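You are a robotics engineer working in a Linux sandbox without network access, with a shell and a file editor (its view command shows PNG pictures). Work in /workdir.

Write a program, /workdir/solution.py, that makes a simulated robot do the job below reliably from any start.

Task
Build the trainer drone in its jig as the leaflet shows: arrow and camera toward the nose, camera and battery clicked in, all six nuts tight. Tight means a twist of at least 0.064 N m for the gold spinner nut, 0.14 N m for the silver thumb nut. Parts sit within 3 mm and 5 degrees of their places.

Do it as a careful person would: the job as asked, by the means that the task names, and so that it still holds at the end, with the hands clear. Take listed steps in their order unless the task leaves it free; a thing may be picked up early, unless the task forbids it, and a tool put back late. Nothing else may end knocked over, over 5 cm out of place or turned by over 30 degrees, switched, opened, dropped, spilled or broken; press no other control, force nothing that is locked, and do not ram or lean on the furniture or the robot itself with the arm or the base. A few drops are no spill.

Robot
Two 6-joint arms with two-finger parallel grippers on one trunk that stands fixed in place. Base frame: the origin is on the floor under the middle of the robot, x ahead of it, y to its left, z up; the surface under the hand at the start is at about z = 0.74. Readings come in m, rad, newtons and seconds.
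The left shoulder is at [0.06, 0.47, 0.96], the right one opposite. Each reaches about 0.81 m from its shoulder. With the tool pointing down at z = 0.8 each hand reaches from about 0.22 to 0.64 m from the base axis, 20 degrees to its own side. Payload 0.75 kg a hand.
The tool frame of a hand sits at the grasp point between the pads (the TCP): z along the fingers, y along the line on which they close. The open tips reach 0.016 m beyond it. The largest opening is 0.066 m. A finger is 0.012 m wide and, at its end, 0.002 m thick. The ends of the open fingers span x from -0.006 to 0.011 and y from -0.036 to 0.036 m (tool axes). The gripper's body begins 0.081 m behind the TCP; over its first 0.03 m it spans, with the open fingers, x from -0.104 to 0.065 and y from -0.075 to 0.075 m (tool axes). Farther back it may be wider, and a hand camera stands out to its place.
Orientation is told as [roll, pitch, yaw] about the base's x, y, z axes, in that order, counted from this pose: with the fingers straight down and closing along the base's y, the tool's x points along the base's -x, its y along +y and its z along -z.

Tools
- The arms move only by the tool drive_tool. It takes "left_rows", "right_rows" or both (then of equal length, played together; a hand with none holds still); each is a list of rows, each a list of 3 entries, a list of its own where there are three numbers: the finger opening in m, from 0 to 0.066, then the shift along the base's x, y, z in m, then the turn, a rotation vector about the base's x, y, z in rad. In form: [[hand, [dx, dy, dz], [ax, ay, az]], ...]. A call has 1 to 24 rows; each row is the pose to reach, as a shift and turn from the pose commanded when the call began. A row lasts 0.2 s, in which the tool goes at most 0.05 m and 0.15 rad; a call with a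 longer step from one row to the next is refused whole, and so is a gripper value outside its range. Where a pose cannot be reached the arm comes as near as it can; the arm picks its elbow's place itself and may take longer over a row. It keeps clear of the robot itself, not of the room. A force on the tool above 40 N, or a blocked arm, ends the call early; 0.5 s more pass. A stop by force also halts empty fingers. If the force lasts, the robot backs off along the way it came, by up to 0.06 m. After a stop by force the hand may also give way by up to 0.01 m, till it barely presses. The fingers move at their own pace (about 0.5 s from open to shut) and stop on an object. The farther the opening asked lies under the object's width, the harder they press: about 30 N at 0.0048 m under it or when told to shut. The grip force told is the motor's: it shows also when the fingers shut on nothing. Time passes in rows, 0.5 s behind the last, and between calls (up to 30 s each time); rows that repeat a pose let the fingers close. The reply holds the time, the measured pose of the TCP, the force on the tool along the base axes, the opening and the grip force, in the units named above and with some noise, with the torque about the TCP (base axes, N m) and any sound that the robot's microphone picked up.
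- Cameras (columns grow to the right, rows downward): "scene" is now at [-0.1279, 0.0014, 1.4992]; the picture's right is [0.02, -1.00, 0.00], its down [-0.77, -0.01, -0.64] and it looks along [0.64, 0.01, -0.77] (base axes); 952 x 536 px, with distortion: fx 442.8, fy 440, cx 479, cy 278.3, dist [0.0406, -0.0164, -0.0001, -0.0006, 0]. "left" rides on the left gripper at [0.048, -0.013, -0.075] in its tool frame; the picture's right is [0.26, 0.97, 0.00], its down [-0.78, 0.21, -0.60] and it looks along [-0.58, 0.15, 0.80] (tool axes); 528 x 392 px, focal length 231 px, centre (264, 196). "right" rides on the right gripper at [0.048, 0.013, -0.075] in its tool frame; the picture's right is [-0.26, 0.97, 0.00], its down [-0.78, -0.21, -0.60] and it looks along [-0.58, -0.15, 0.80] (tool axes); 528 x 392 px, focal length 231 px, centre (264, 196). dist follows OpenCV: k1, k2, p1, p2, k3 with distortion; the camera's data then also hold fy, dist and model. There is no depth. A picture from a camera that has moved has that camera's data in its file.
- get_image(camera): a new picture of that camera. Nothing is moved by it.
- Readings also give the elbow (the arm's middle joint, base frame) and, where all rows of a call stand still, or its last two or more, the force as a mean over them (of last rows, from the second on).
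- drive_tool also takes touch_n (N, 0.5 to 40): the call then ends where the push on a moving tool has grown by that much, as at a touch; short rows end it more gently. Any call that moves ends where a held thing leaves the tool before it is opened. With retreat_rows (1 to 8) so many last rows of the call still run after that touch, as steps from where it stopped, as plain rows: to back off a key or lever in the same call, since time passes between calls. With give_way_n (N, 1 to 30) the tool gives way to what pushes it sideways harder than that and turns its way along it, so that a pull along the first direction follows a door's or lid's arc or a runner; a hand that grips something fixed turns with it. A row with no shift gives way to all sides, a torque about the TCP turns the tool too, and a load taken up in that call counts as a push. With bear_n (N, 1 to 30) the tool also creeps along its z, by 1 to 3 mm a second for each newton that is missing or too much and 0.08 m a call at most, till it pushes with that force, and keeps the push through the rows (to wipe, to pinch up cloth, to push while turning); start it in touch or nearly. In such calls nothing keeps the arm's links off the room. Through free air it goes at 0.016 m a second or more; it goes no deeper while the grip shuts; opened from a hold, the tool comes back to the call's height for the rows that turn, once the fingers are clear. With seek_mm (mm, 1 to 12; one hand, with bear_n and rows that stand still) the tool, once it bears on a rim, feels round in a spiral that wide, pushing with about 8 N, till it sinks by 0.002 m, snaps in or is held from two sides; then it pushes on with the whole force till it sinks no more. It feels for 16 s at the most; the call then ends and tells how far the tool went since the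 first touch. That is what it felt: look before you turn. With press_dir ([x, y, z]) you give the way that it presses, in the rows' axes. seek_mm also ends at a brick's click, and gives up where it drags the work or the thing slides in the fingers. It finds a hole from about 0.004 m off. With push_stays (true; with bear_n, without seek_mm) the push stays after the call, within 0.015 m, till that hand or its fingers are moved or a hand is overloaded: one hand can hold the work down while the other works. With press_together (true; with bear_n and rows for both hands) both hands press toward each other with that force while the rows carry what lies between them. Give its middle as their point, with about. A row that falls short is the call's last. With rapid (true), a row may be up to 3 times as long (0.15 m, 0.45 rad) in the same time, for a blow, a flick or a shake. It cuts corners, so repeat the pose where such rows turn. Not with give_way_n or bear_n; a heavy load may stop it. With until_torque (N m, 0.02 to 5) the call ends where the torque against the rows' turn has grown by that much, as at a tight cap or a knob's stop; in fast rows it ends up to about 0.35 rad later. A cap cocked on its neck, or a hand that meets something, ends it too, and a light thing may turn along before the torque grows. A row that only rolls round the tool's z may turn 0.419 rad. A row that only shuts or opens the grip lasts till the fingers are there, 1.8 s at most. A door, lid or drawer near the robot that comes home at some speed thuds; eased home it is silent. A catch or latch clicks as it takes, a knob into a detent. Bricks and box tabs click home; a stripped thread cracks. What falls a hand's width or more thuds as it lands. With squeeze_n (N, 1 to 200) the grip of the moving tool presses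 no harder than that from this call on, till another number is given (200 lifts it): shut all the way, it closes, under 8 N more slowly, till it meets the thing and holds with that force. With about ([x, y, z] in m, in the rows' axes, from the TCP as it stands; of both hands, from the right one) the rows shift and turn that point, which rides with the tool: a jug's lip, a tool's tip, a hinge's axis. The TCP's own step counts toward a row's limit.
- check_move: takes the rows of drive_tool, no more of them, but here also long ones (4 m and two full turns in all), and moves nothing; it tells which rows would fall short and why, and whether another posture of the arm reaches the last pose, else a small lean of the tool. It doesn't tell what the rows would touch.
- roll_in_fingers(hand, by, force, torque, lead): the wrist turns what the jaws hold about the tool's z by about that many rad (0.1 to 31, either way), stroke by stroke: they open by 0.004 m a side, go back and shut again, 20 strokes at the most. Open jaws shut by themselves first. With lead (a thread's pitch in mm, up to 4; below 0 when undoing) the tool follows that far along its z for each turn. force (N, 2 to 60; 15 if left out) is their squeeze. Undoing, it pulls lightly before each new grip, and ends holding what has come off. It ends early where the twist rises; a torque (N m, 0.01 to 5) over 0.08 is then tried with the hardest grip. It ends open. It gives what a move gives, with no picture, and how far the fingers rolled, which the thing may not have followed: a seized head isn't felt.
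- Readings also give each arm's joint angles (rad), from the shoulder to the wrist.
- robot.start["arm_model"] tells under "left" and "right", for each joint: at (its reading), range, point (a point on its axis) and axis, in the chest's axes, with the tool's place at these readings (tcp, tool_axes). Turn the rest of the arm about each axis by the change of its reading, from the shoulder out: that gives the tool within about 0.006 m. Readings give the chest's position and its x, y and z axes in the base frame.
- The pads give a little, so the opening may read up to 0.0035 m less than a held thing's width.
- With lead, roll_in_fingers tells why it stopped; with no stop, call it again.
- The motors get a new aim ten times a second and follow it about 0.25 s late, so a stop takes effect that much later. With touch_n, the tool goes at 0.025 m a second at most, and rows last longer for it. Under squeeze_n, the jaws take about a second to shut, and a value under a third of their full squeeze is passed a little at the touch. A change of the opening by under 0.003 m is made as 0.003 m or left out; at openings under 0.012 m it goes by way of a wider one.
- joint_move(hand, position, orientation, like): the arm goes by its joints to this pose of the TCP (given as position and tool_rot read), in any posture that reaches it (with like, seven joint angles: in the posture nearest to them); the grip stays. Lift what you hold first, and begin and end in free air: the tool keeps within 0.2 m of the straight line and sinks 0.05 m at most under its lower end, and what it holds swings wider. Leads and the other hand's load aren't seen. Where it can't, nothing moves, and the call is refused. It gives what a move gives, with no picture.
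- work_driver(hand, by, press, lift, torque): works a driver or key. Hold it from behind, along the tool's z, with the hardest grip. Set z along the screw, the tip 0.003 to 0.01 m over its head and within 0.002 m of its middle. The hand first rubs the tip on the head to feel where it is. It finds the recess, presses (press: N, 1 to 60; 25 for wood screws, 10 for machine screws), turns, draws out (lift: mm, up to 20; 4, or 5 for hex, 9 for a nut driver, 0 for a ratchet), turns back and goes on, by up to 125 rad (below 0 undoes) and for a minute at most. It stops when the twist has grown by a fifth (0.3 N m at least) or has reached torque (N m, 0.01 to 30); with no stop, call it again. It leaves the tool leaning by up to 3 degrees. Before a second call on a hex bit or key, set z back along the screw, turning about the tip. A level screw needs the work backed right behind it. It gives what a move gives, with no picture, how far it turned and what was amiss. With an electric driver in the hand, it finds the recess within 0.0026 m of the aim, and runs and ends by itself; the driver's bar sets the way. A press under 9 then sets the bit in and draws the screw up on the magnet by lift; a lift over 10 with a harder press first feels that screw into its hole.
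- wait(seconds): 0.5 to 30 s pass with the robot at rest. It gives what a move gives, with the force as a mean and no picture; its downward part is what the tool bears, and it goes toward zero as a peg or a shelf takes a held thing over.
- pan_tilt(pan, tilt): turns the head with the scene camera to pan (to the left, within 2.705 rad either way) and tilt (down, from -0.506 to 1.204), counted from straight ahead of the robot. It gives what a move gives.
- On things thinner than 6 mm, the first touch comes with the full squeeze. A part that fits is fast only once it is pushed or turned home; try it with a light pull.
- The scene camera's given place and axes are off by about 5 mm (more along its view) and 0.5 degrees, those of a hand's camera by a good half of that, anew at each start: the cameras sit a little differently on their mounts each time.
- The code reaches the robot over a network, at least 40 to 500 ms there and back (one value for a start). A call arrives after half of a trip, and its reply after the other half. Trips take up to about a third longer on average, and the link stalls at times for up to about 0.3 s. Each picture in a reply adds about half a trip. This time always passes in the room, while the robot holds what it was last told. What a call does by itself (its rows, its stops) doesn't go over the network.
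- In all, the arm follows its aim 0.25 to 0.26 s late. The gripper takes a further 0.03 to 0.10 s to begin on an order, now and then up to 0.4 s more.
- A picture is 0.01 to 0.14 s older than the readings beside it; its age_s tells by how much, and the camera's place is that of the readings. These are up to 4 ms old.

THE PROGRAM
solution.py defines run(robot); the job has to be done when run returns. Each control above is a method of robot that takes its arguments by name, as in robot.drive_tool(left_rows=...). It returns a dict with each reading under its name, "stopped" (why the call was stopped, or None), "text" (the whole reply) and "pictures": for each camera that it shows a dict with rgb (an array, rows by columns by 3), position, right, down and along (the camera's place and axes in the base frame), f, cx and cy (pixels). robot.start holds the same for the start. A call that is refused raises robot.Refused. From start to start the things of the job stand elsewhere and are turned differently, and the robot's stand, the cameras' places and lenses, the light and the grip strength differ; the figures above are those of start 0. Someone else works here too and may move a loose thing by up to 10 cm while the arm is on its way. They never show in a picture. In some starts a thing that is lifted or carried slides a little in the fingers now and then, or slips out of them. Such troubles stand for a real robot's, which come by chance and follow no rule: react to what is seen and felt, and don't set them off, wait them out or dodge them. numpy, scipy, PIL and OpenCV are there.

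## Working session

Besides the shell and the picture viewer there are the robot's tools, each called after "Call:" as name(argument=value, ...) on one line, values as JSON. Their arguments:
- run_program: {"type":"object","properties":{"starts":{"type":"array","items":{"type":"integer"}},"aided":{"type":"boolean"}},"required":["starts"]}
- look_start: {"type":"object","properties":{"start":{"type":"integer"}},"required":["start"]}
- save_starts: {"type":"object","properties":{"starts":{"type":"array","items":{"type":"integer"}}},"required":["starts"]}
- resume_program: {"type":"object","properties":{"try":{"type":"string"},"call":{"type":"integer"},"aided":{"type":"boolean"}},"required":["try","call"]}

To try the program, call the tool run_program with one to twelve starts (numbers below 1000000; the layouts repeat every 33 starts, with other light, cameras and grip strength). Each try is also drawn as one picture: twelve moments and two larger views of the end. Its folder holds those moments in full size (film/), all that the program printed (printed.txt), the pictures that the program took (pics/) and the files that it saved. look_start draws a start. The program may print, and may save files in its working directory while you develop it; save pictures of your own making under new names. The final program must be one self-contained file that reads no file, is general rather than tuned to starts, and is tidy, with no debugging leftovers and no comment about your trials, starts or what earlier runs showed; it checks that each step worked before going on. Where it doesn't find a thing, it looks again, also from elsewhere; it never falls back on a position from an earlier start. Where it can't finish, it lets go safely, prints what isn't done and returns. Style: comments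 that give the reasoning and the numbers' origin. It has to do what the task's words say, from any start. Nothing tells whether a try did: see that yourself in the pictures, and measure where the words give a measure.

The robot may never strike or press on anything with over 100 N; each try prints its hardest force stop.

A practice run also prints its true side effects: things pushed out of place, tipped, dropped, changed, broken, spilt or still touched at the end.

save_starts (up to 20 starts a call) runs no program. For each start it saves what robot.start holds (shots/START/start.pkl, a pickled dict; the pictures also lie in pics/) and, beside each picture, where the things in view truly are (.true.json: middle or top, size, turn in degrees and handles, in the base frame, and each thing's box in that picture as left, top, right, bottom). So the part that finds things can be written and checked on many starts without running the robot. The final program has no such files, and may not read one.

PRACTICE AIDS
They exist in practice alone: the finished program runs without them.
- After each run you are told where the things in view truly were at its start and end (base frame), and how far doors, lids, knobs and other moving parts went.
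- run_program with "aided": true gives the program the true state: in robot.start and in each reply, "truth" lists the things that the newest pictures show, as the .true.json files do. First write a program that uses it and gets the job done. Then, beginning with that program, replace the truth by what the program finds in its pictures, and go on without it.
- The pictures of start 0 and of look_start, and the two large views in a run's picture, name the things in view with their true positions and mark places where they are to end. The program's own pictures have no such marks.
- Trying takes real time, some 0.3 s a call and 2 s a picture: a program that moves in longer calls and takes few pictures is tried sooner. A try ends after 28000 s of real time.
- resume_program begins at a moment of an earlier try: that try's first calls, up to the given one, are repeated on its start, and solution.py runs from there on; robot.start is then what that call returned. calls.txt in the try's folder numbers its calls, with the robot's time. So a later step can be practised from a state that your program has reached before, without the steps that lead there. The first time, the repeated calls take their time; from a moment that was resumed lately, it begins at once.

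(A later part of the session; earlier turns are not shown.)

View /workdir/tmp/g0.png

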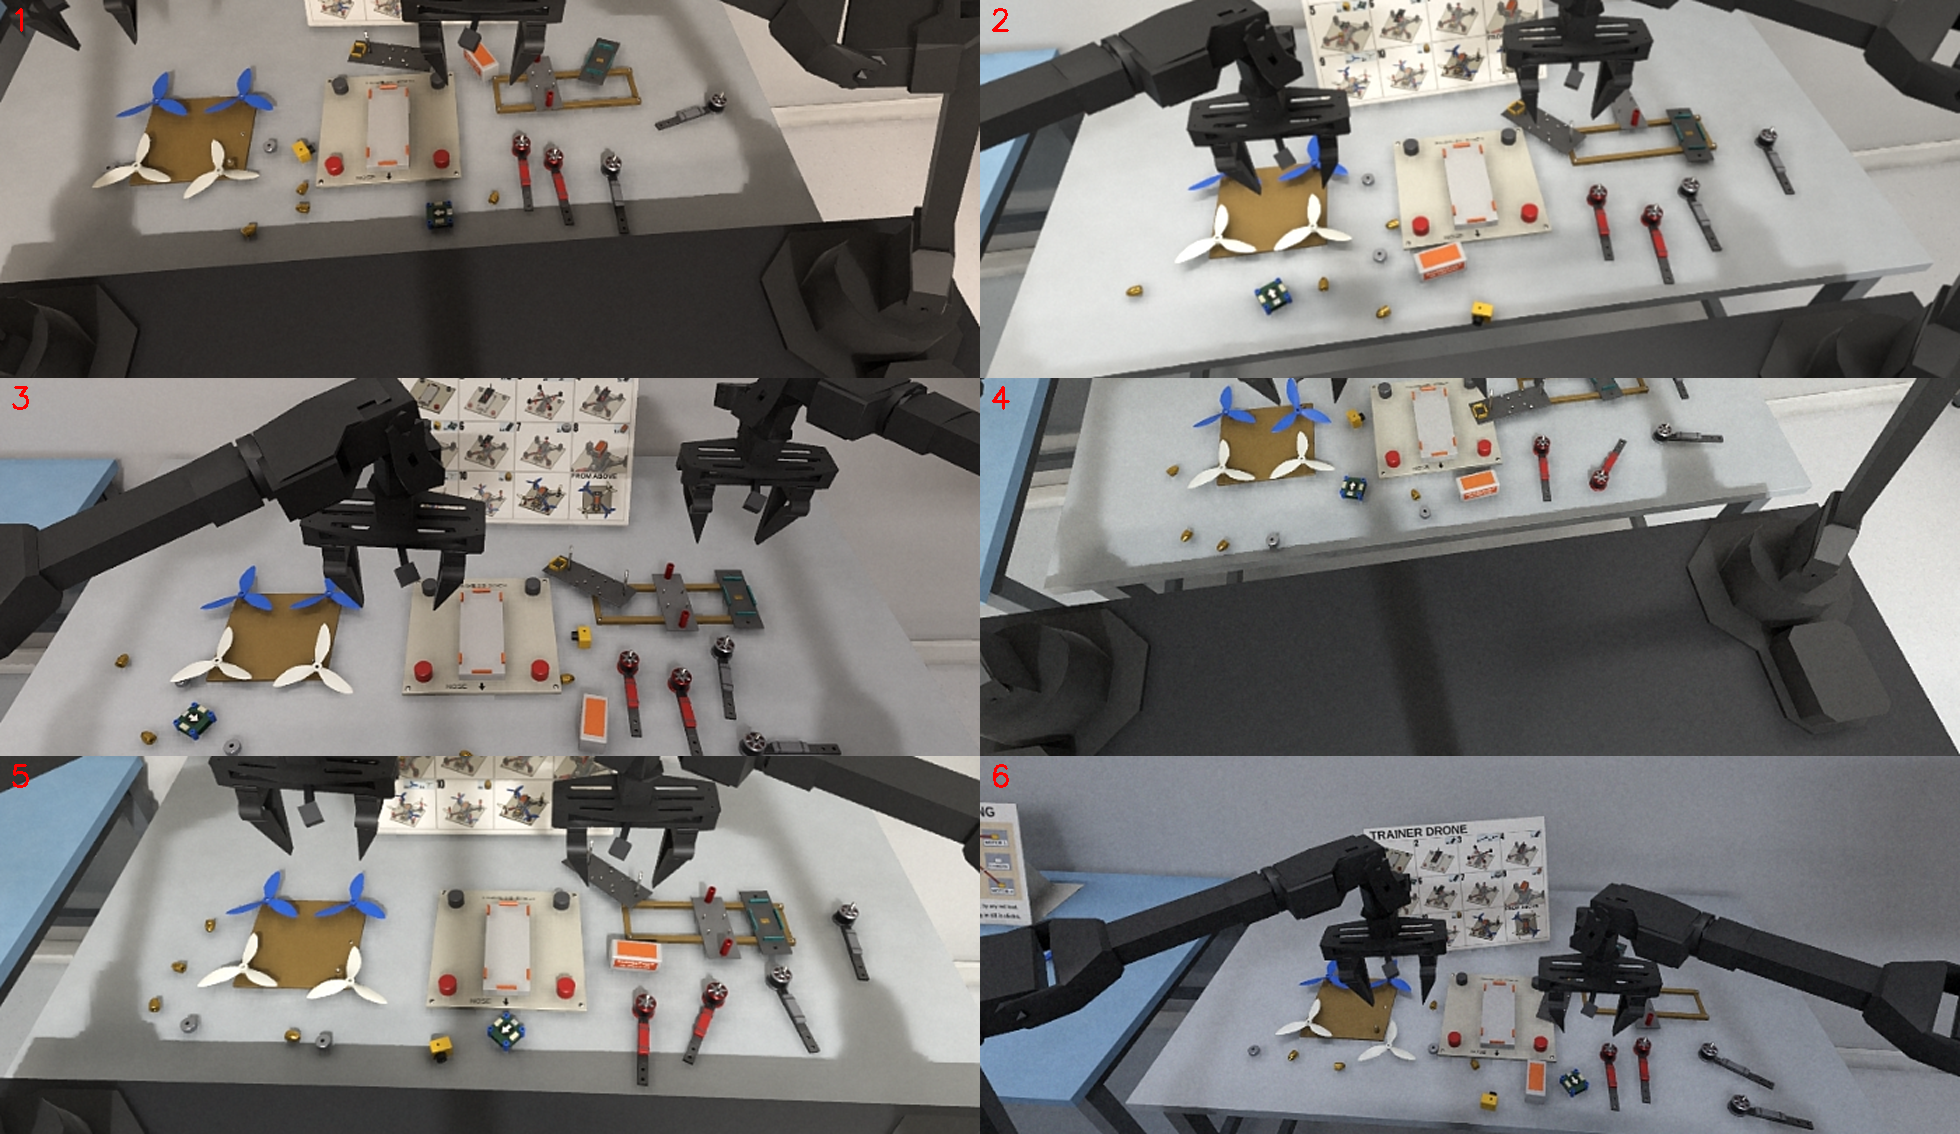

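View /workdir/tmp/g1.png

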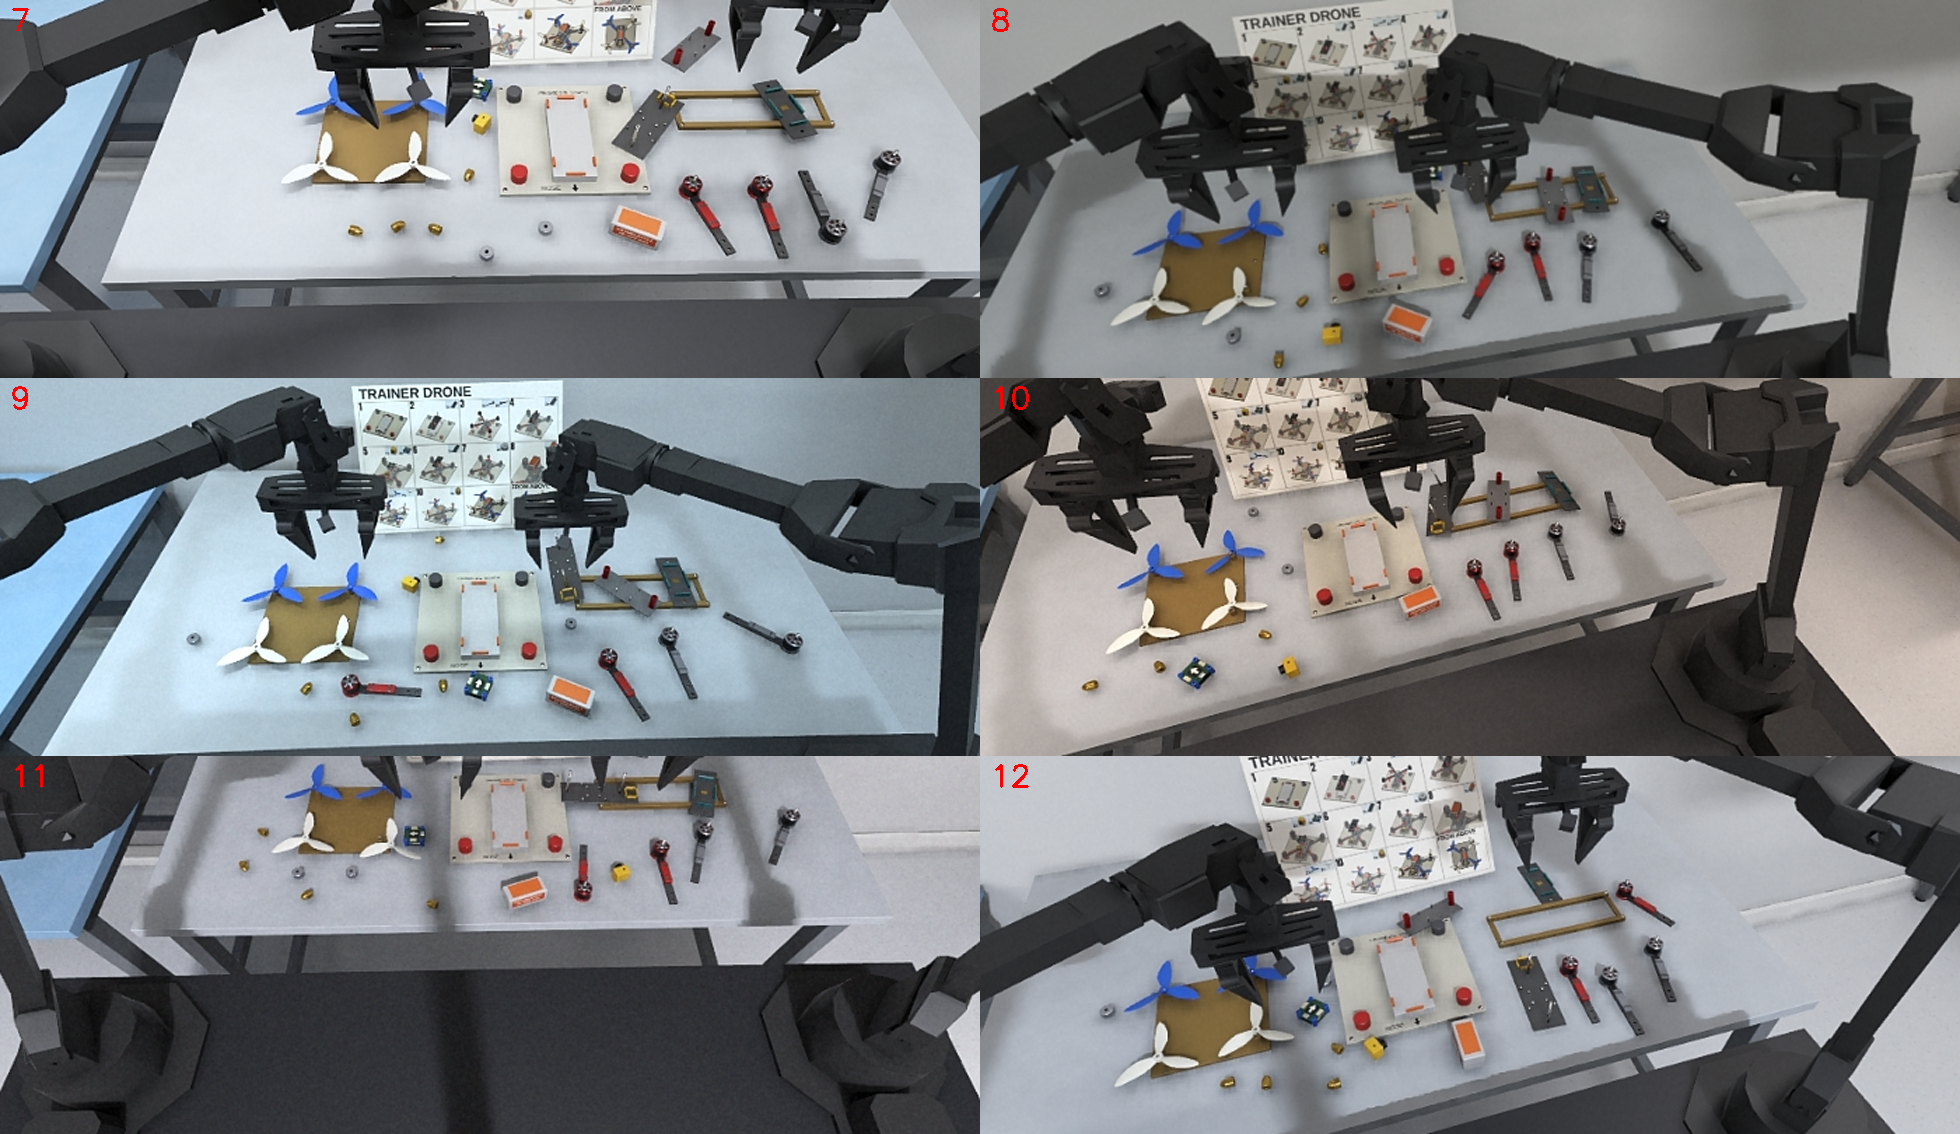

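```bash
cd /workdir; cat > tmp/tab.py <<'E'
import json,collections,numpy as np
D=collections.defaultdict(list)
for s in range(33):
    seen={}
    for c in ('scene','left','right'):
        for t in json.load(open(f'shots/{s}/pics/000_{c}.true.json'))['things']:
            seen[(t['name'],tuple(t['centre']))]=t
    for (n,c),t in seen.items(): D[n].append((s,t))
for n,l in D.items():
    print('==',n,len(l),set(tuple(t['size']) for s,t in l), set(k for s,t in l for k in t))
    print('; '.join(f"{s}:{t['centre'][0]:.2f},{t['centre'][1]:.2f},{t['foot_top_z'][0]:.3f} y{t['yaw']:.0f} t{t['tilt']}" for s,t in l if 'prop' not in n or t['foot_top_z'][0]<0.755 or t['tilt']>0))
E
python3 tmp/tab.py
```

```text
== bottom plate 33 {(0.056, 0.152, 0.054)} {'name', 'size', 'box', 'centre', 'foot_top_z', 'yaw', 'tilt'}
0:0.67,-0.17,0.740 y-176 t0; 1:0.62,0.10,0.740 y166 t0; 2:0.62,-0.25,0.740 y126 t6; 3:0.61,-0.18,0.740 y140 t7; 4:0.52,-0.20,0.748 y-170 t1; 5:0.60,-0.16,0.740 y133 t4; 6:0.61,-0.13,0.740 y73 t8; 7:0.53,-0.28,0.743 y53 t3; 8:0.64,-0.17,0.740 y97 t5; 9:0.56,-0.16,0.740 y-89 t15; 10:0.59,-0.17,0.740 y-107 t19; 11:0.61,-0.23,0.748 y-4 t2; 12:0.41,-0.30,0.740 y87 t0; 13:0.67,-0.12,0.740 y-165 t0; 14:0.68,-0.23,0.740 y57 t15; 15:0.53,-0.13,0.748 y166 t3; 16:0.53,-0.27,0.750 y-93 t0; 17:0.64,-0.13,0.740 y-161 t3; 18:0.67,-0.18,0.740 y3 t0; 19:0.62,-0.34,0.740 y105 t6; 20:0.64,-0.19,0.740 y144 t5; 21:0.45,-0.27,0.740 y-12 t10; 22:0.59,-0.10,0.748 y-113 t2; 23:0.65,0.14,0.740 y20 t6; 24:0.48,-0.29,0.740 y107 t5; 25:0.60,-0.15,0.740 y89 t0; 26:0.60,-0.13,0.740 y127 t4; 27:0.65,-0.39,0.740 y-71 t5; 28:0.57,-0.18,0.740 y112 t7; 29:0.60,-0.27,0.740 y81 t7; 30:0.50,-0.10,0.748 y-132 t1; 31:0.62,-0.38,0.740 y-35 t7; 32:0.50,-0.22,0.740 y114 t7
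== red motor arm 66 {(0.129, 0.031, 0.041)} {'name', 'size', 'box', 'centre', 'foot_top_z', 'yaw', 'tilt'}
0:0.36,-0.25,0.740 y-1 t0; 0:0.36,-0.14,0.740 y82 t0; 1:0.34,-0.11,0.740 y0 t0; 1:0.31,-0.17,0.740 y4 t0; 2:0.40,-0.29,0.740 y-7 t0; 2:0.34,-0.36,0.740 y-6 t0; 3:0.39,-0.21,0.740 y-4 t0; 3:0.36,-0.28,0.740 y-1 t0; 4:0.36,-0.23,0.740 y-7 t0; 4:0.36,-0.35,0.740 y140 t0; 5:0.30,-0.18,0.740 y-7 t0; 5:0.33,-0.27,0.740 y-27 t0; 6:0.42,-0.21,0.740 y-2 t0; 6:0.43,-0.27,0.740 y-7 t0; 7:0.35,-0.34,0.740 y18 t0; 7:0.35,-0.42,0.740 y2 t0; 8:0.38,-0.14,0.740 y-38 t0; 8:0.40,-0.24,0.740 y-1 t0; 9:0.31,0.16,0.740 y84 t0; 9:0.31,-0.23,0.740 y21 t0; 10:0.36,-0.20,0.740 y4 t0; 10:0.39,-0.27,0.740 y-14 t0; 11:0.42,-0.18,0.740 y173 t0; 11:0.41,-0.33,0.740 y3 t0; 12:0.54,-0.58,0.740 y25 t0; 12:0.39,-0.38,0.740 y-1 t0; 13:0.35,-0.24,0.740 y-5 t0; 13:0.42,-0.36,0.740 y-25 t0; 14:0.39,-0.22,0.740 y39 t0; 14:0.39,-0.33,0.740 y1 t0; 15:0.40,-0.11,0.740 y-2 t0; 15:0.38,-0.19,0.740 y18 t0; 16:0.34,-0.18,0.740 y-15 t0; 16:0.37,-0.30,0.740 y6 t0; 17:0.40,-0.18,0.740 y18 t0; 17:0.43,-0.44,0.740 y130 t0; 18:0.43,-0.18,0.740 y158 t0; 18:0.42,-0.10,0.740 y-176 t0; 19:0.32,-0.12,0.740 y99 t0; 19:0.39,-0.36,0.740 y-5 t0; 20:0.46,-0.26,0.740 y-2 t0; 20:0.39,-0.33,0.740 y11 t0; 21:0.35,-0.15,0.740 y8 t0; 21:0.29,-0.26,0.740 y-23 t0; 22:0.40,-0.20,0.740 y-7 t0; 22:0.43,-0.47,0.740 y36 t0; 23:0.38,-0.04,0.740 y-5 t0; 23:0.42,-0.13,0.740 y4 t0; 24:0.38,-0.20,0.740 y-2 t0; 24:0.33,-0.41,0.740 y157 t0; 25:0.36,-0.18,0.740 y-31 t0; 25:0.38,-0.27,0.740 y0 t0; 26:0.39,-0.20,0.740 y-8 t0; 26:0.51,-0.48,0.740 y7 t0; 27:0.29,-0.31,0.740 y-88 t0; 27:0.42,-0.45,0.740 y124 t0; 28:0.44,-0.43,0.740 y-57 t0; 28:0.40,-0.23,0.740 y-1 t0; 29:0.35,-0.20,0.740 y-23 t0; 29:0.39,-0.33,0.740 y-89 t0; 30:0.34,-0.15,0.740 y-167 t0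; 30:0.39,-0.22,0.740 y7 t0; 31:0.47,-0.28,0.740 y-4 t0; 31:0.41,-0.35,0.740 y14 t0; 32:0.35,-0.27,0.740 y-1 t0; 32:0.39,-0.35,0.740 y31 t0
== grey motor arm 66 {(0.129, 0.031, 0.041)} {'name', 'size', 'box', 'centre', 'foot_top_z', 'yaw', 'tilt'}
0:0.42,-0.35,0.740 y76 t0; 0:0.37,-0.52,0.740 y72 t0; 1:0.29,-0.25,0.740 y-1 t0; 1:0.44,-0.41,0.740 y-73 t0; 2:0.39,-0.45,0.740 y1 t0; 2:0.47,-0.61,0.740 y-6 t0; 3:0.41,-0.35,0.740 y-10 t0; 3:0.30,-0.40,0.740 y90 t0; 4:0.40,-0.52,0.740 y78 t0; 4:0.56,-0.55,0.740 y-1 t0; 5:0.35,-0.40,0.740 y10 t0; 5:0.47,-0.51,0.740 y-4 t0; 6:0.46,-0.44,0.740 y59 t0; 6:0.36,-0.47,0.740 y78 t0; 7:0.40,-0.60,0.740 y-32 t0; 7:0.37,-0.50,0.740 y-179 t0; 8:0.41,-0.49,0.740 y10 t0; 8:0.38,-0.32,0.740 y-21 t0; 9:0.35,-0.34,0.740 y6 t0; 9:0.41,-0.50,0.740 y-130 t0; 10:0.40,-0.37,0.740 y-7 t0; 10:0.47,-0.52,0.740 y163 t0; 11:0.45,-0.40,0.740 y-19 t0; 11:0.48,-0.56,0.740 y-30 t0; 12:0.35,-0.43,0.740 y0 t0; 12:0.39,-0.53,0.740 y-13 t0; 13:0.30,-0.41,0.740 y96 t0; 13:0.40,-0.49,0.740 y128 t0; 14:0.42,-0.42,0.740 y28 t0; 14:0.54,-0.55,0.740 y-32 t0; 15:0.39,-0.32,0.740 y-8 t0; 15:0.38,-0.40,0.740 y16 t0; 16:0.33,-0.42,0.740 y-18 t0; 16:0.45,-0.57,0.740 y-2 t0; 17:0.36,-0.26,0.740 y11 t0; 17:0.33,-0.44,0.740 y72 t0; 18:0.42,-0.27,0.740 y-3 t0; 18:0.48,-0.47,0.740 y3 t0; 19:0.44,-0.24,0.740 y-11 t0; 19:0.34,-0.47,0.740 y110 t0; 20:0.66,-0.59,0.740 y57 t0; 20:0.44,-0.47,0.740 y-116 t0; 21:0.31,-0.36,0.740 y-1 t0; 21:0.40,-0.45,0.740 y-9 t0; 22:0.28,-0.27,0.740 y-81 t0; 22:0.41,-0.32,0.740 y-146 t0; 23:0.36,-0.22,0.740 y-166 t0; 23:0.43,-0.31,0.740 y-20 t0; 24:0.51,-0.50,0.740 y-176 t0; 24:0.32,-0.10,0.740 y78 t0; 25:0.36,-0.51,0.740 y70 t0; 25:0.31,-0.36,0.740 y124 t0; 26:0.29,-0.30,0.740 y42 t0; 26:0.36,-0.43,0.740 y22 t0; 27:0.52,-0.64,0.740 y-4 t0; 27:0.31,-0.46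,0.740 y-87 t0; 28:0.45,-0.30,0.740 y-1 t0; 28:0.34,-0.10,0.740 y98 t0; 29:0.61,-0.55,0.740 y13 t0; 29:0.39,-0.49,0.740 y-132 t0; 30:0.37,-0.30,0.740 y8 t0; 30:0.34,-0.46,0.740 y83 t0; 31:0.35,-0.46,0.740 y-4 t0; 31:0.38,-0.53,0.740 y2 t0; 32:0.35,-0.45,0.740 y-21 t0; 32:0.45,-0.59,0.740 y107 t0
== clamp plate 33 {(0.048, 0.122, 0.031)} {'name', 'size', 'box', 'centre', 'foot_top_z', 'yaw', 'tilt'}
0:0.53,-0.26,0.750 y-58 t0; 1:0.53,-0.17,0.750 y-86 t0; 2:0.64,-0.41,0.740 y-91 t6; 3:0.56,-0.31,0.750 y-90 t0; 4:0.73,-0.28,0.740 y-20 t0; 5:0.50,-0.32,0.750 y-88 t0; 6:0.59,-0.30,0.750 y-87 t0; 7:0.71,-0.39,0.740 y45 t0; 8:0.55,-0.31,0.750 y-94 t0; 9:0.50,-0.28,0.750 y134 t0; 10:0.57,-0.30,0.750 y71 t0; 11:0.78,-0.34,0.740 y74 t0; 12:0.63,-0.18,0.740 y24 t8; 13:0.53,-0.54,0.740 y51 t0; 14:0.52,-0.25,0.740 y8 t0; 15:0.56,-0.26,0.750 y-90 t0; 16:0.53,-0.36,0.750 y-93 t0; 17:0.65,-0.27,0.740 y-91 t5; 18:0.56,-0.26,0.750 y-90 t0; 19:0.46,-0.59,0.740 y-90 t0; 20:0.57,-0.41,0.750 y-88 t0; 21:0.59,-0.29,0.740 y-109 t5; 22:0.56,-0.22,0.750 y60 t0; 23:0.56,-0.16,0.750 y-90 t0; 24:0.65,-0.02,0.740 y15 t7; 25:0.53,-0.25,0.750 y-64 t0; 26:0.61,-0.29,0.740 y-43 t0; 27:0.51,-0.21,0.748 y-106 t0; 28:0.60,-0.51,0.740 y100 t0; 29:0.62,-0.37,0.740 y-97 t7; 30:0.54,-0.43,0.740 y91 t0; 31:0.40,-0.65,0.740 y86 t0; 32:0.54,-0.38,0.750 y114 t0
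== autopilot board 33 {(0.038, 0.038, 0.017)} {'name', 'size', 'box', 'centre', 'foot_top_z', 'yaw', 'tilt'}
0:0.34,-0.03,0.740 y-146 t0; 1:0.28,0.02,0.740 y-179 t0; 2:0.34,0.20,0.740 y117 t0; 3:0.35,0.39,0.740 y-30 t0; 4:0.38,0.11,0.740 y72 t0; 5:0.30,-0.00,0.740 y-134 t0; 6:0.40,-0.14,0.740 y-58 t0; 7:0.61,-0.01,0.740 y-19 t0; 8:0.67,-0.09,0.740 y84 t0; 9:0.31,0.00,0.740 y68 t0; 10:0.34,0.30,0.740 y136 t0; 11:0.50,0.13,0.740 y179 t0; 12:0.47,0.06,0.740 y45 t0; 13:0.47,0.10,0.740 y134 t0; 14:0.59,0.10,0.740 y-179 t0; 15:0.31,0.13,0.740 y107 t0; 16:0.36,0.09,0.740 y23 t0; 17:0.36,0.19,0.740 y136 t0; 18:0.42,0.19,0.740 y-115 t0; 19:0.57,0.05,0.740 y-35 t0; 20:0.35,-0.02,0.740 y91 t0; 21:0.29,0.27,0.740 y-108 t0; 22:0.59,0.23,0.740 y135 t0; 23:0.33,0.39,0.740 y-94 t0; 24:0.30,0.18,0.740 y136 t0; 25:0.66,0.06,0.740 y23 t0; 26:0.30,0.12,0.740 y-14 t0; 27:0.50,0.09,0.740 y172 t0; 28:0.50,0.47,0.740 y-165 t0; 29:0.46,-0.22,0.740 y-64 t0; 30:0.45,0.20,0.740 y-93 t0; 31:0.35,-0.10,0.740 y-104 t0; 32:0.47,0.05,0.740 y77 t0
== battery plate 33 {(0.044, 0.126, 0.01)} {'name', 'size', 'box', 'centre', 'foot_top_z', 'yaw', 'tilt'}
0:0.64,-0.46,0.740 y-84 t5; 1:0.57,-0.28,0.740 y-117 t7; 2:0.55,-0.49,0.750 y-93 t0; 3:0.57,-0.41,0.750 y-91 t0; 4:0.57,-0.39,0.750 y-80 t0; 5:0.51,-0.39,0.750 y-87 t0; 6:0.75,-0.26,0.740 y-114 t0; 7:0.56,-0.51,0.750 y-76 t0; 8:0.56,-0.39,0.750 y-95 t0; 9:0.53,-0.38,0.750 y-88 t0; 10:0.57,-0.43,0.740 y-83 t18; 11:0.60,-0.44,0.750 y-106 t0; 12:0.67,-0.41,0.740 y-86 t0; 13:0.55,-0.44,0.750 y-90 t0; 14:0.67,-0.36,0.740 y-98 t7; 15:0.56,-0.39,0.740 y-92 t20; 16:0.59,-0.47,0.740 y-74 t5; 17:0.56,-0.34,0.750 y-90 t0; 18:0.56,-0.36,0.750 y-77 t0; 19:0.49,-0.46,0.740 y-91 t6; 20:0.57,-0.48,0.750 y-91 t0; 21:0.51,-0.39,0.750 y-90 t0; 22:0.63,-0.33,0.740 y-96 t6; 23:0.58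,-0.24,0.750 y-93 t0; 24:0.56,-0.38,0.750 y-91 t0; 25:0.64,-0.42,0.740 y-74 t6; 26:0.46,-0.34,0.740 y-89 t8; 27:0.58,-0.52,0.750 y-88 t0; 28:0.62,-0.30,0.750 y-93 t0; 29:0.55,-0.47,0.750 y-84 t0; 30:0.62,-0.33,0.740 y-93 t7; 31:0.56,-0.56,0.750 y-87 t0; 32:0.56,-0.47,0.750 y-87 t0
== white propeller 66 {(0.098, 0.111, 0.007)} {'name', 'size', 'box', 'centre', 'foot_top_z', 'yaw', 'tilt'}
1:0.40,0.36,0.746 y16 t0; 3:0.44,0.23,0.734 y-8 t28; 5:0.39,0.23,0.735 y2 t11; 6:0.47,0.21,0.740 y3 t0; 8:0.44,0.26,0.746 y8 t0; 10:0.47,0.24,0.746 y8 t0; 11:0.50,0.17,0.735 y3 t11; 12:0.47,0.14,0.746 y-1 t0; 14:0.51,0.19,0.719 y-8 t31; 16:0.41,0.33,0.717 y3 t30; 16:0.39,0.21,0.746 y11 t0; 17:0.47,0.29,0.746 y6 t0; 18:0.44,0.30,0.734 y2 t32; 20:0.47,0.28,0.746 y-3 t0; 21:0.42,0.23,0.746 y-16 t0; 22:0.44,0.28,0.746 y-13 t0; 23:0.47,0.39,0.746 y-9 t0; 24:0.44,0.36,0.746 y-5 t0; 24:0.47,0.24,0.746 y-3 t0; 25:0.47,0.24,0.746 y-4 t0; 26:0.40,0.21,0.732 y11 t6; 28:0.52,0.24,0.746 y2 t0; 29:0.45,0.16,0.734 y27 t9; 30:0.47,0.43,0.746 y-1 t0
== blue propeller 66 {(0.098, 0.111, 0.007)} {'name', 'size', 'box', 'centre', 'foot_top_z', 'yaw', 'tilt'}
0:0.57,0.20,0.746 y6 t0; 4:0.57,0.20,0.738 y6 t28; 10:0.60,0.25,0.746 y11 t0; 13:0.60,0.20,0.746 y5 t0; 17:0.60,0.30,0.746 y5 t0; 18:0.60,0.30,0.746 y1 t0; 21:0.55,0.24,0.746 y0 t0; 32:0.61,0.15,0.734 y7 t9
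== yellow camera 33 {(0.022, 0.027, 0.027)} {'name', 'size', 'box', 'centre', 'foot_top_z', 'yaw', 'tilt'}
0:0.35,0.05,0.740 y157 t90; 1:0.41,0.23,0.740 y-64 t90; 2:0.27,-0.08,0.740 y161 t90; 3:0.49,-0.15,0.740 y83 t90; 4:0.53,0.09,0.740 y-71 t90; 5:0.27,0.08,0.740 y-167 t90; 6:0.35,0.01,0.740 y-17 t90; 7:0.53,-0.01,0.740 y51 t90; 8:0.34,0.11,0.740 y-11 t90; 9:0.54,0.13,0.740 y-40 t90; 10:0.30,0.16,0.740 y97 t90; 11:0.41,-0.24,0.740 y13 t90; 12:0.37,-0.03,0.740 y-71 t90; 13:0.30,-0.04,0.740 y-146 t90; 14:0.38,-0.12,0.740 y-41 t90; 15:0.59,0.21,0.740 y-94 t90; 16:0.29,0.16,0.740 y-165 t90; 17:0.39,-0.10,0.740 y-118 t90; 18:0.31,0.21,0.740 y-24 t90; 19:0.30,-0.27,0.740 y-34 t90; 20:0.30,-0.17,0.740 y175 t90; 21:0.30,0.06,0.740 y177 t90; 22:0.33,0.07,0.740 y40 t90; 23:0.33,0.14,0.740 y89 t90; 24:0.36,0.09,0.740 y-63 t90; 25:0.43,-0.33,0.740 y19 t90; 26:0.30,-0.05,0.740 y-53 t90; 27:0.41,-0.28,0.740 y-172 t90; 28:0.41,0.02,0.740 y148 t90; 29:0.64,-0.09,0.740 y35 t90; 30:0.35,0.36,0.740 y103 t90; 31:0.43,-0.01,0.740 y-116 t90; 32:0.38,-0.12,0.740 y24 t90
== silver thumb nut 66 {(0.02, 0.02, 0.013)} {'name', 'size', 'box', 'centre', 'foot_top_z', 'yaw', 'tilt'}
0:0.41,0.09,0.740 y147 t0; 0:0.52,0.43,0.740 y-35 t0; 1:0.40,0.53,0.740 y-5 t0; 1:0.42,0.29,0.740 y68 t0; 2:0.38,0.05,0.740 y-142 t0; 2:0.54,0.06,0.740 y-137 t0; 3:0.42,0.43,0.740 y-41 t0; 3:0.31,0.33,0.740 y-23 t0; 4:0.29,0.25,0.740 y7 t0; 4:0.31,-0.01,0.740 y144 t0; 5:0.30,0.43,0.740 y77 t0; 5:0.28,0.24,0.740 y-71 t0; 6:0.43,0.47,0.740 y179 t0; 6:0.45,0.12,0.740 y-2 t0; 7:0.29,-0.02,0.740 y27 t0; 7:0.33,-0.10,0.740 y-122 t0; 8:0.49,0.47,0.740 y20 t0; 8:0.36,0.26,0.740 y-155 t0; 9:0.42,0.50,0.740 y15 t0; 9:0.43,-0.17,0.740 y-56 t0; 10:0.51,0.14,0.740 y120 t0; 10:0.69,0.20,0.740 y-160 t0; 11:0.42,0.24,0.740 y87 t0; 11:0.42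,0.34,0.740 y-28 t0; 12:0.53,0.03,0.740 y-83 t0; 12:0.56,0.37,0.740 y63 t0; 13:0.31,0.36,0.740 y160 t0; 13:0.32,0.02,0.740 y-6 t0; 14:0.51,0.38,0.740 y49 t0; 14:0.38,0.14,0.740 y-173 t0; 15:0.41,0.21,0.740 y66 t0; 15:0.68,0.17,0.740 y112 t0; 16:0.56,0.29,0.740 y172 t0; 16:0.50,0.16,0.740 y121 t0; 17:0.38,0.12,0.740 y-7 t0; 17:0.45,0.17,0.740 y150 t0; 18:0.37,0.09,0.740 y30 t0; 18:0.33,0.08,0.740 y-179 t0; 19:0.46,0.37,0.740 y-16 t0; 19:0.32,0.27,0.740 y80 t0; 20:0.37,0.20,0.740 y62 t0; 20:0.35,-0.10,0.740 y-61 t0; 21:0.25,0.01,0.740 y-88 t0; 21:0.29,0.14,0.740 y1 t0; 22:0.29,0.32,0.740 y-126 t0; 22:0.39,0.18,0.740 y107 t0; 23:0.67,0.26,0.740 y107 t0; 23:0.30,0.56,0.740 y130 t0; 24:0.59,0.13,0.740 y54 t0; 24:0.31,0.32,0.740 y28 t0; 25:0.65,0.16,0.740 y-90 t0; 25:0.44,0.47,0.740 y87 t0; 26:0.36,0.33,0.740 y-118 t0; 26:0.57,0.12,0.740 y25 t0; 27:0.34,0.23,0.740 y-28 t0; 27:0.37,0.05,0.740 y-127 t0; 28:0.46,0.14,0.740 y104 t0; 28:0.39,0.33,0.740 y129 t0; 29:0.64,0.09,0.740 y-31 t0; 29:0.35,0.23,0.740 y61 t0; 30:0.33,0.25,0.740 y-58 t0; 30:0.69,0.24,0.740 y147 t0; 31:0.30,0.02,0.740 y94 t0; 31:0.60,0.10,0.740 y-103 t0; 32:0.31,0.04,0.740 y158 t0; 32:0.38,0.11,0.740 y162 t0
== trainer battery 33 {(0.035, 0.072, 0.032)} {'name', 'size', 'box', 'centre', 'foot_top_z', 'yaw', 'tilt'}
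0:0.32,-0.38,0.740 y45 t0; 1:0.58,-0.06,0.740 y116 t0; 2:0.35,-0.04,0.740 y11 t0; 3:0.34,-0.15,0.740 y-101 t0; 4:0.34,-0.11,0.740 y-173 t0; 5:0.43,-0.19,0.740 y175 t0; 6:0.39,-0.07,0.740 y86 t0; 7:0.33,-0.23,0.740 y-25 t0; 8:0.33,-0.01,0.740 y-33 t0; 9:0.29,-0.14,0.740 y-26 t0; 10:0.36,-0.08,0.740 y-171 t0; 11:0.36,-0.07,0.740 y19 t0; 12:0.33,-0.16,0.740 y-91 t0; 13:0.36,-0.17,0.740 y-104 t0; 14:0.39,-0.02,0.740 y-8 t0; 15:0.31,-0.03,0.740 y-170 t0; 16:0.61,0.07,0.740 y67 t0; 17:0.30,0.03,0.740 y56 t0; 18:0.35,0.02,0.740 y-47 t0; 19:0.62,-0.23,0.740 y-79 t0; 20:0.33,-0.44,0.740 y-58 t0; 21:0.47,-0.14,0.740 y-96 t0; 22:0.35,-0.01,0.740 y147 t0; 23:0.34,0.04,0.740 y55 t0; 24:0.32,0.02,0.740 y-82 t0; 25:0.34,-0.03,0.740 y-178 t0; 26:0.28,-0.12,0.740 y-175 t0; 27:0.33,-0.18,0.740 y0 t0; 28:0.42,-0.13,0.740 y24 t0; 29:0.36,-0.06,0.740 y-168 t0; 30:0.35,0.03,0.740 y6 t0; 31:0.35,-0.27,0.740 y-63 t0; 32:0.36,-0.20,0.740 y-9 t0
```

```bash
cd /workdir; cat > solution.py <<'E'
import numpy as np, os, sys, time
from scipy.spatial.transform import Rotation as Ro
R0=np.diag([-1.,1,-1])
def rpy(r): return Ro.from_euler('xyz',r).as_matrix()@R0
class Arm:
    def __init__(s,robot,h):
        s.r=robot;s.h=h;st=robot.start
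        s.p=np.array(st[h+'_position']);s.R=rpy(st[h+'_tool_rot']);s.w=0.066
    def go(s,p,R=None,w=None,hold=0,**k):
        p=np.array(p,float);R=s.R if R is None else R;w=s.w if w is None else w
        d=p-s.p;rv=Ro.from_matrix(R@s.R.T).as_rotvec()
        n=int(max(1,np.ceil(np.linalg.norm(d)/0.04),np.ceil(np.linalg.norm(rv)/0.14)))
        rows=[[w,list(d*(i+1)/n),list(rv*(i+1)/n)] for i in range(n)]
        rows+=[rows[-1]]*hold
        o=s.r.drive_tool(**{s.h+'_rows':rows},**k)
        s.p=p;s.R=R;s.w=w
        print('cmd',p.round(4),Ro.from_matrix(R@R0).as_euler('xyz').round(3),'got',o[s.h+'_position'],o[s.h+'_tool_rot'],o[s.h+'_wrist_force'],o['stopped'],o['clock'],list(o['pictures']))
        return o
def run(robot):
    print(os.getcwd(),sys.version,[a for a in dir(robot) if not a.startswith('_')])
    L=Arm(robot,'left');Rr=Arm(robot,'right')
    o=L.go([0.3,0.40,1.0]);print(o['text']);print(o.keys())
    o=Rr.go([0.3,-0.4,1.0])
    o=robot.get_image(camera='scene');print(o['text']);print(o.keys())
    o=robot.pan_tilt(pan=0,tilt=0.5);print(o['text'])
    robot.get_image(camera='scene')
    o=robot.pan_tilt(pan=0,tilt=0.9)
    for y,z in ((-0.0,0.9),(-0.12,0.9),(-0.12,0.83),(0,0.83)):
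        Rr.go([0.62,y,z+0.04],rpy([0,-0.6,0.26]))
        Rr.go([0.70,y,z+0.01],rpy([0,-0.6,0.26]))
        robot.get_image(camera='right')
    Rr.go([0.55,-0.1,0.95],rpy([0,0,0]))
    for p in ([0.5,0,0.86],[0.5,0,0.81],[0.62,-0.165,0.83],[0.53,-0.26,0.81],[0.62,-0.45,0.80],[0.36,-0.246,0.81],[0.323,-0.381,0.81],[0.345,-0.029,0.79]):
        Rr.go(p,rpy([0,0,0.26]))
        robot.get_image(camera='right')
    Rr.go([0.3,-0.4,1.0])
    for p in ([0.354,0.054,0.80],[0.354,0.12,0.79],[0.454,0.19,0.80],[0.573,0.205,0.80],[0.408,0.092,0.79]):
        L.go(p,rpy([0,0,-0.26]))
        robot.get_image(camera='left')
    L.go([0.3,0.4,1.0])
E
```

```text
(no output)
```

Call:
run_program(starts=[0], aided=true)

```text
start 0: the program ran to its end; ended at 56 s after 47 calls; force stops 0; side effects: none; picture: runs/003_start0/film.png
truly, at the start (base frame, m): bottom plate middle [0.665, -0.165, 0.767], turned -176.0 degrees; red motor arm middle [0.364, -0.246, 0.76], turned -1.0 degrees; red motor arm middle [0.363, -0.144, 0.76], turned 82.0 degrees; grey motor arm middle [0.422, -0.346, 0.76], turned 76.0 degrees; grey motor arm middle [0.367, -0.516, 0.76], turned 72.0 degrees; clamp plate middle [0.533, -0.26, 0.765], turned -58.0 degrees; autopilot board middle [0.345, -0.029, 0.748], turned -146.0 degrees; battery plate middle [0.642, -0.459, 0.751], turned -84.0 degrees; white propeller middle [0.454, 0.327, 0.764], turned 0.0 degrees; blue propeller middle [0.586, 0.329, 0.764], turned 0.0 degrees; white propeller middle [0.454, 0.191, 0.764], turned 0.0 degrees; blue propeller middle [0.573, 0.205, 0.75], turned 6.0 degrees; yellow camera middle [0.354, 0.054, 0.751], turned 157.0 degrees; silver thumb nut middle [0.408, 0.092, 0.746],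 turned 147.0 degrees; silver thumb nut middle [0.523, 0.429, 0.746], turned -35.0 degrees; trainer battery middle [0.323, -0.381, 0.756], turned 45.0 degrees
truly, at the end (base frame, m): bottom plate middle [0.665, -0.165, 0.767], turned -176.0 degrees; red motor arm middle [0.364, -0.246, 0.76], turned -1.0 degrees; red motor arm middle [0.363, -0.144, 0.76], turned 82.0 degrees; grey motor arm middle [0.422, -0.346, 0.76], turned 76.0 degrees; grey motor arm middle [0.367, -0.516, 0.76], turned 72.0 degrees; clamp plate middle [0.533, -0.26, 0.765], turned -58.0 degrees; autopilot board middle [0.345, -0.029, 0.748], turned -146.0 degrees; battery plate middle [0.642, -0.459, 0.751], turned -84.0 degrees; white propeller middle [0.454, 0.327, 0.764], turned 0.0 degrees; blue propeller middle [0.586, 0.329, 0.764], turned 0.0 degrees; white propeller middle [0.425, 0.189, 0.764], turned -165.0 degrees; blue propeller middle [0.573, 0.205, 0.75], turned 6.0 degrees; yellow camera middle [0.354, 0.054, 0.751], turned 157.0 degrees; silver thumb nut middle [0.408, 0.092, 0.746], turned 147.0 degrees; silver thumb nut middle [0.523, 0.429, 0.746], turned -35.0 degrees; trainer battery middle [0.323, -0.381, 0.756], turned 45.0 degrees
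.12  0.87] [ 0.   -0.6   0.26] got [0.507, -0.1673, 0.89] [0.002, -0.502, 0.237] [14.7, 10.7, -2.1] None 16.9 []
cmd [ 0.7  -0.12  0.84] [ 0.   -0.6   0.26] got [0.5818, -0.1639, 0.8748] [0.017, -0.534, 0.236] [-16.4, -10.1, 0.0] None 18.1 []
cmd [0.62 0.   0.87] [ 0.   -0.6   0.26] got [0.5083, -0.0472, 0.9033] [0.016, -0.534, 0.236] [-13.9, -16.4, -0.5] None 19.9 []
cmd [0.7  0.   0.84] [ 0.   -0.6   0.26] got [0.5842, -0.0463, 0.8732] [0.012, -0.533, 0.237] [-20.9, -20.5, -0.2] None 21.1 []
cmd [ 0.55 -0.1   0.95] [0. 0. 0.] got [0.4384, -0.1421, 0.968] [-0.023, 0.079, -0.023] [18.1, 15.9, 2.0] None 23.3 []
cmd [0.5  0.   0.86] [0.   0.   0.26] got [0.3871, -0.0494, 0.896] [-0.005, 0.068, 0.225] [-10.8, -14.9, 0.4] None 25.0 []
cmd [0.5  0.   0.81] [0.   0.   0.26] got [0.3884, -0.0474, 0.8507] [0.002, 0.056, 0.225] [3.8, 2.3, 7.0] None 26.5 []
cmd [ 0.62  -0.165  0.83 ] [0.   0.   0.26] got [0.4991, -0.2112, 0.8483] [-0.007, 0.098, 0.229] [-4.6, -2.2, -6.1] None 28.6 []
cmd [ 0.53 -0.26  0.81] [0.   0.   0.26] got [0.4124, -0.3035, 0.8368] [0.0, 0.09, 0.231] [13.6, 7.1, -5.2] None 30.4 []
cmd [ 0.62 -0.45  0.8 ] [0.   0.   0.26] got [0.5008, -0.4919, 0.8397] [0.011, 0.061, 0.232] [-16.5, 0.7, 0.8] None 32.5 []
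cmd [ 0.36  -0.246  0.81 ] [0.   0.   0.26] got [0.2473, -0.2937, 0.8469] [-0.007, 0.075, 0.229] [10.7, 8.1, -4.2] None 35.3 []
cmd [ 0.323 -0.381  0.81 ] [0.   0.   0.26] got [0.2123, -0.4238, 0.8502] [0.007, 0.063, 0.234] [10.7, 3.5, -6.4] None 37.1 []
cmd [ 0.345 -0.029  0.79 ] [0.   0.   0.26] got [0.2326, -0.0791, 0.8285] [-0.002, 0.056, 0.23] [-5.9, -12.5, 0.9] None 39.9 []
cmd [ 0.3 -0.4  1. ] [0.   0.   0.26] got [0.1866, -0.443, 1.0354] [0.009, 0.073, 0.237] [2.4, 0.3, -7.2] None 43.1 []
cmd [0.354 0.054 0.8  ] [ 0.    0.   -0.26] got [0.3518, 0.0582, 0.8026] [-0.009, -0.002, -0.256] [-9.4, 13.1, 1.7] None 46.0 []
cmd [0.354 0.12  0.79 ] [ 0.    0.   -0.26] got [0.3471, 0.1245, 0.7784] [0.014, 0.028, -0.257] [10.3, -12.0, -6.5] None 47.4 []
cmd [0.454 0.19  0.8  ] [ 0.    0.   -0.26] got [0.4496, 0.1908, 0.802] [-0.009, -0.002, -0.258] [-12.7, 9.1, 2.2] None 49.1 []
cmd [0.573 0.205 0.8  ] [ 0.    0.   -0.26] got [0.569, 0.2062, 0.8007] [-0.012, 0.002, -0.259] [-21.5, 10.1, 1.3] None 50.7 []
cmd [0.408 0.092 0.79 ] [ 0.    0.   -0.26] got [0.4039, 0.0984, 0.7728] [0.01, 0.033, -0.258] [13.9, -16.0, -6.6] None 52.8 []
cmd [0.3 0.4 1. ] [ 0.    0.   -0.26] got [0.3014, 0.3963, 1.0016] [-0.014, 0.007, -0.262] [11.6, -3.9, 1.6] None 55.8 []
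```

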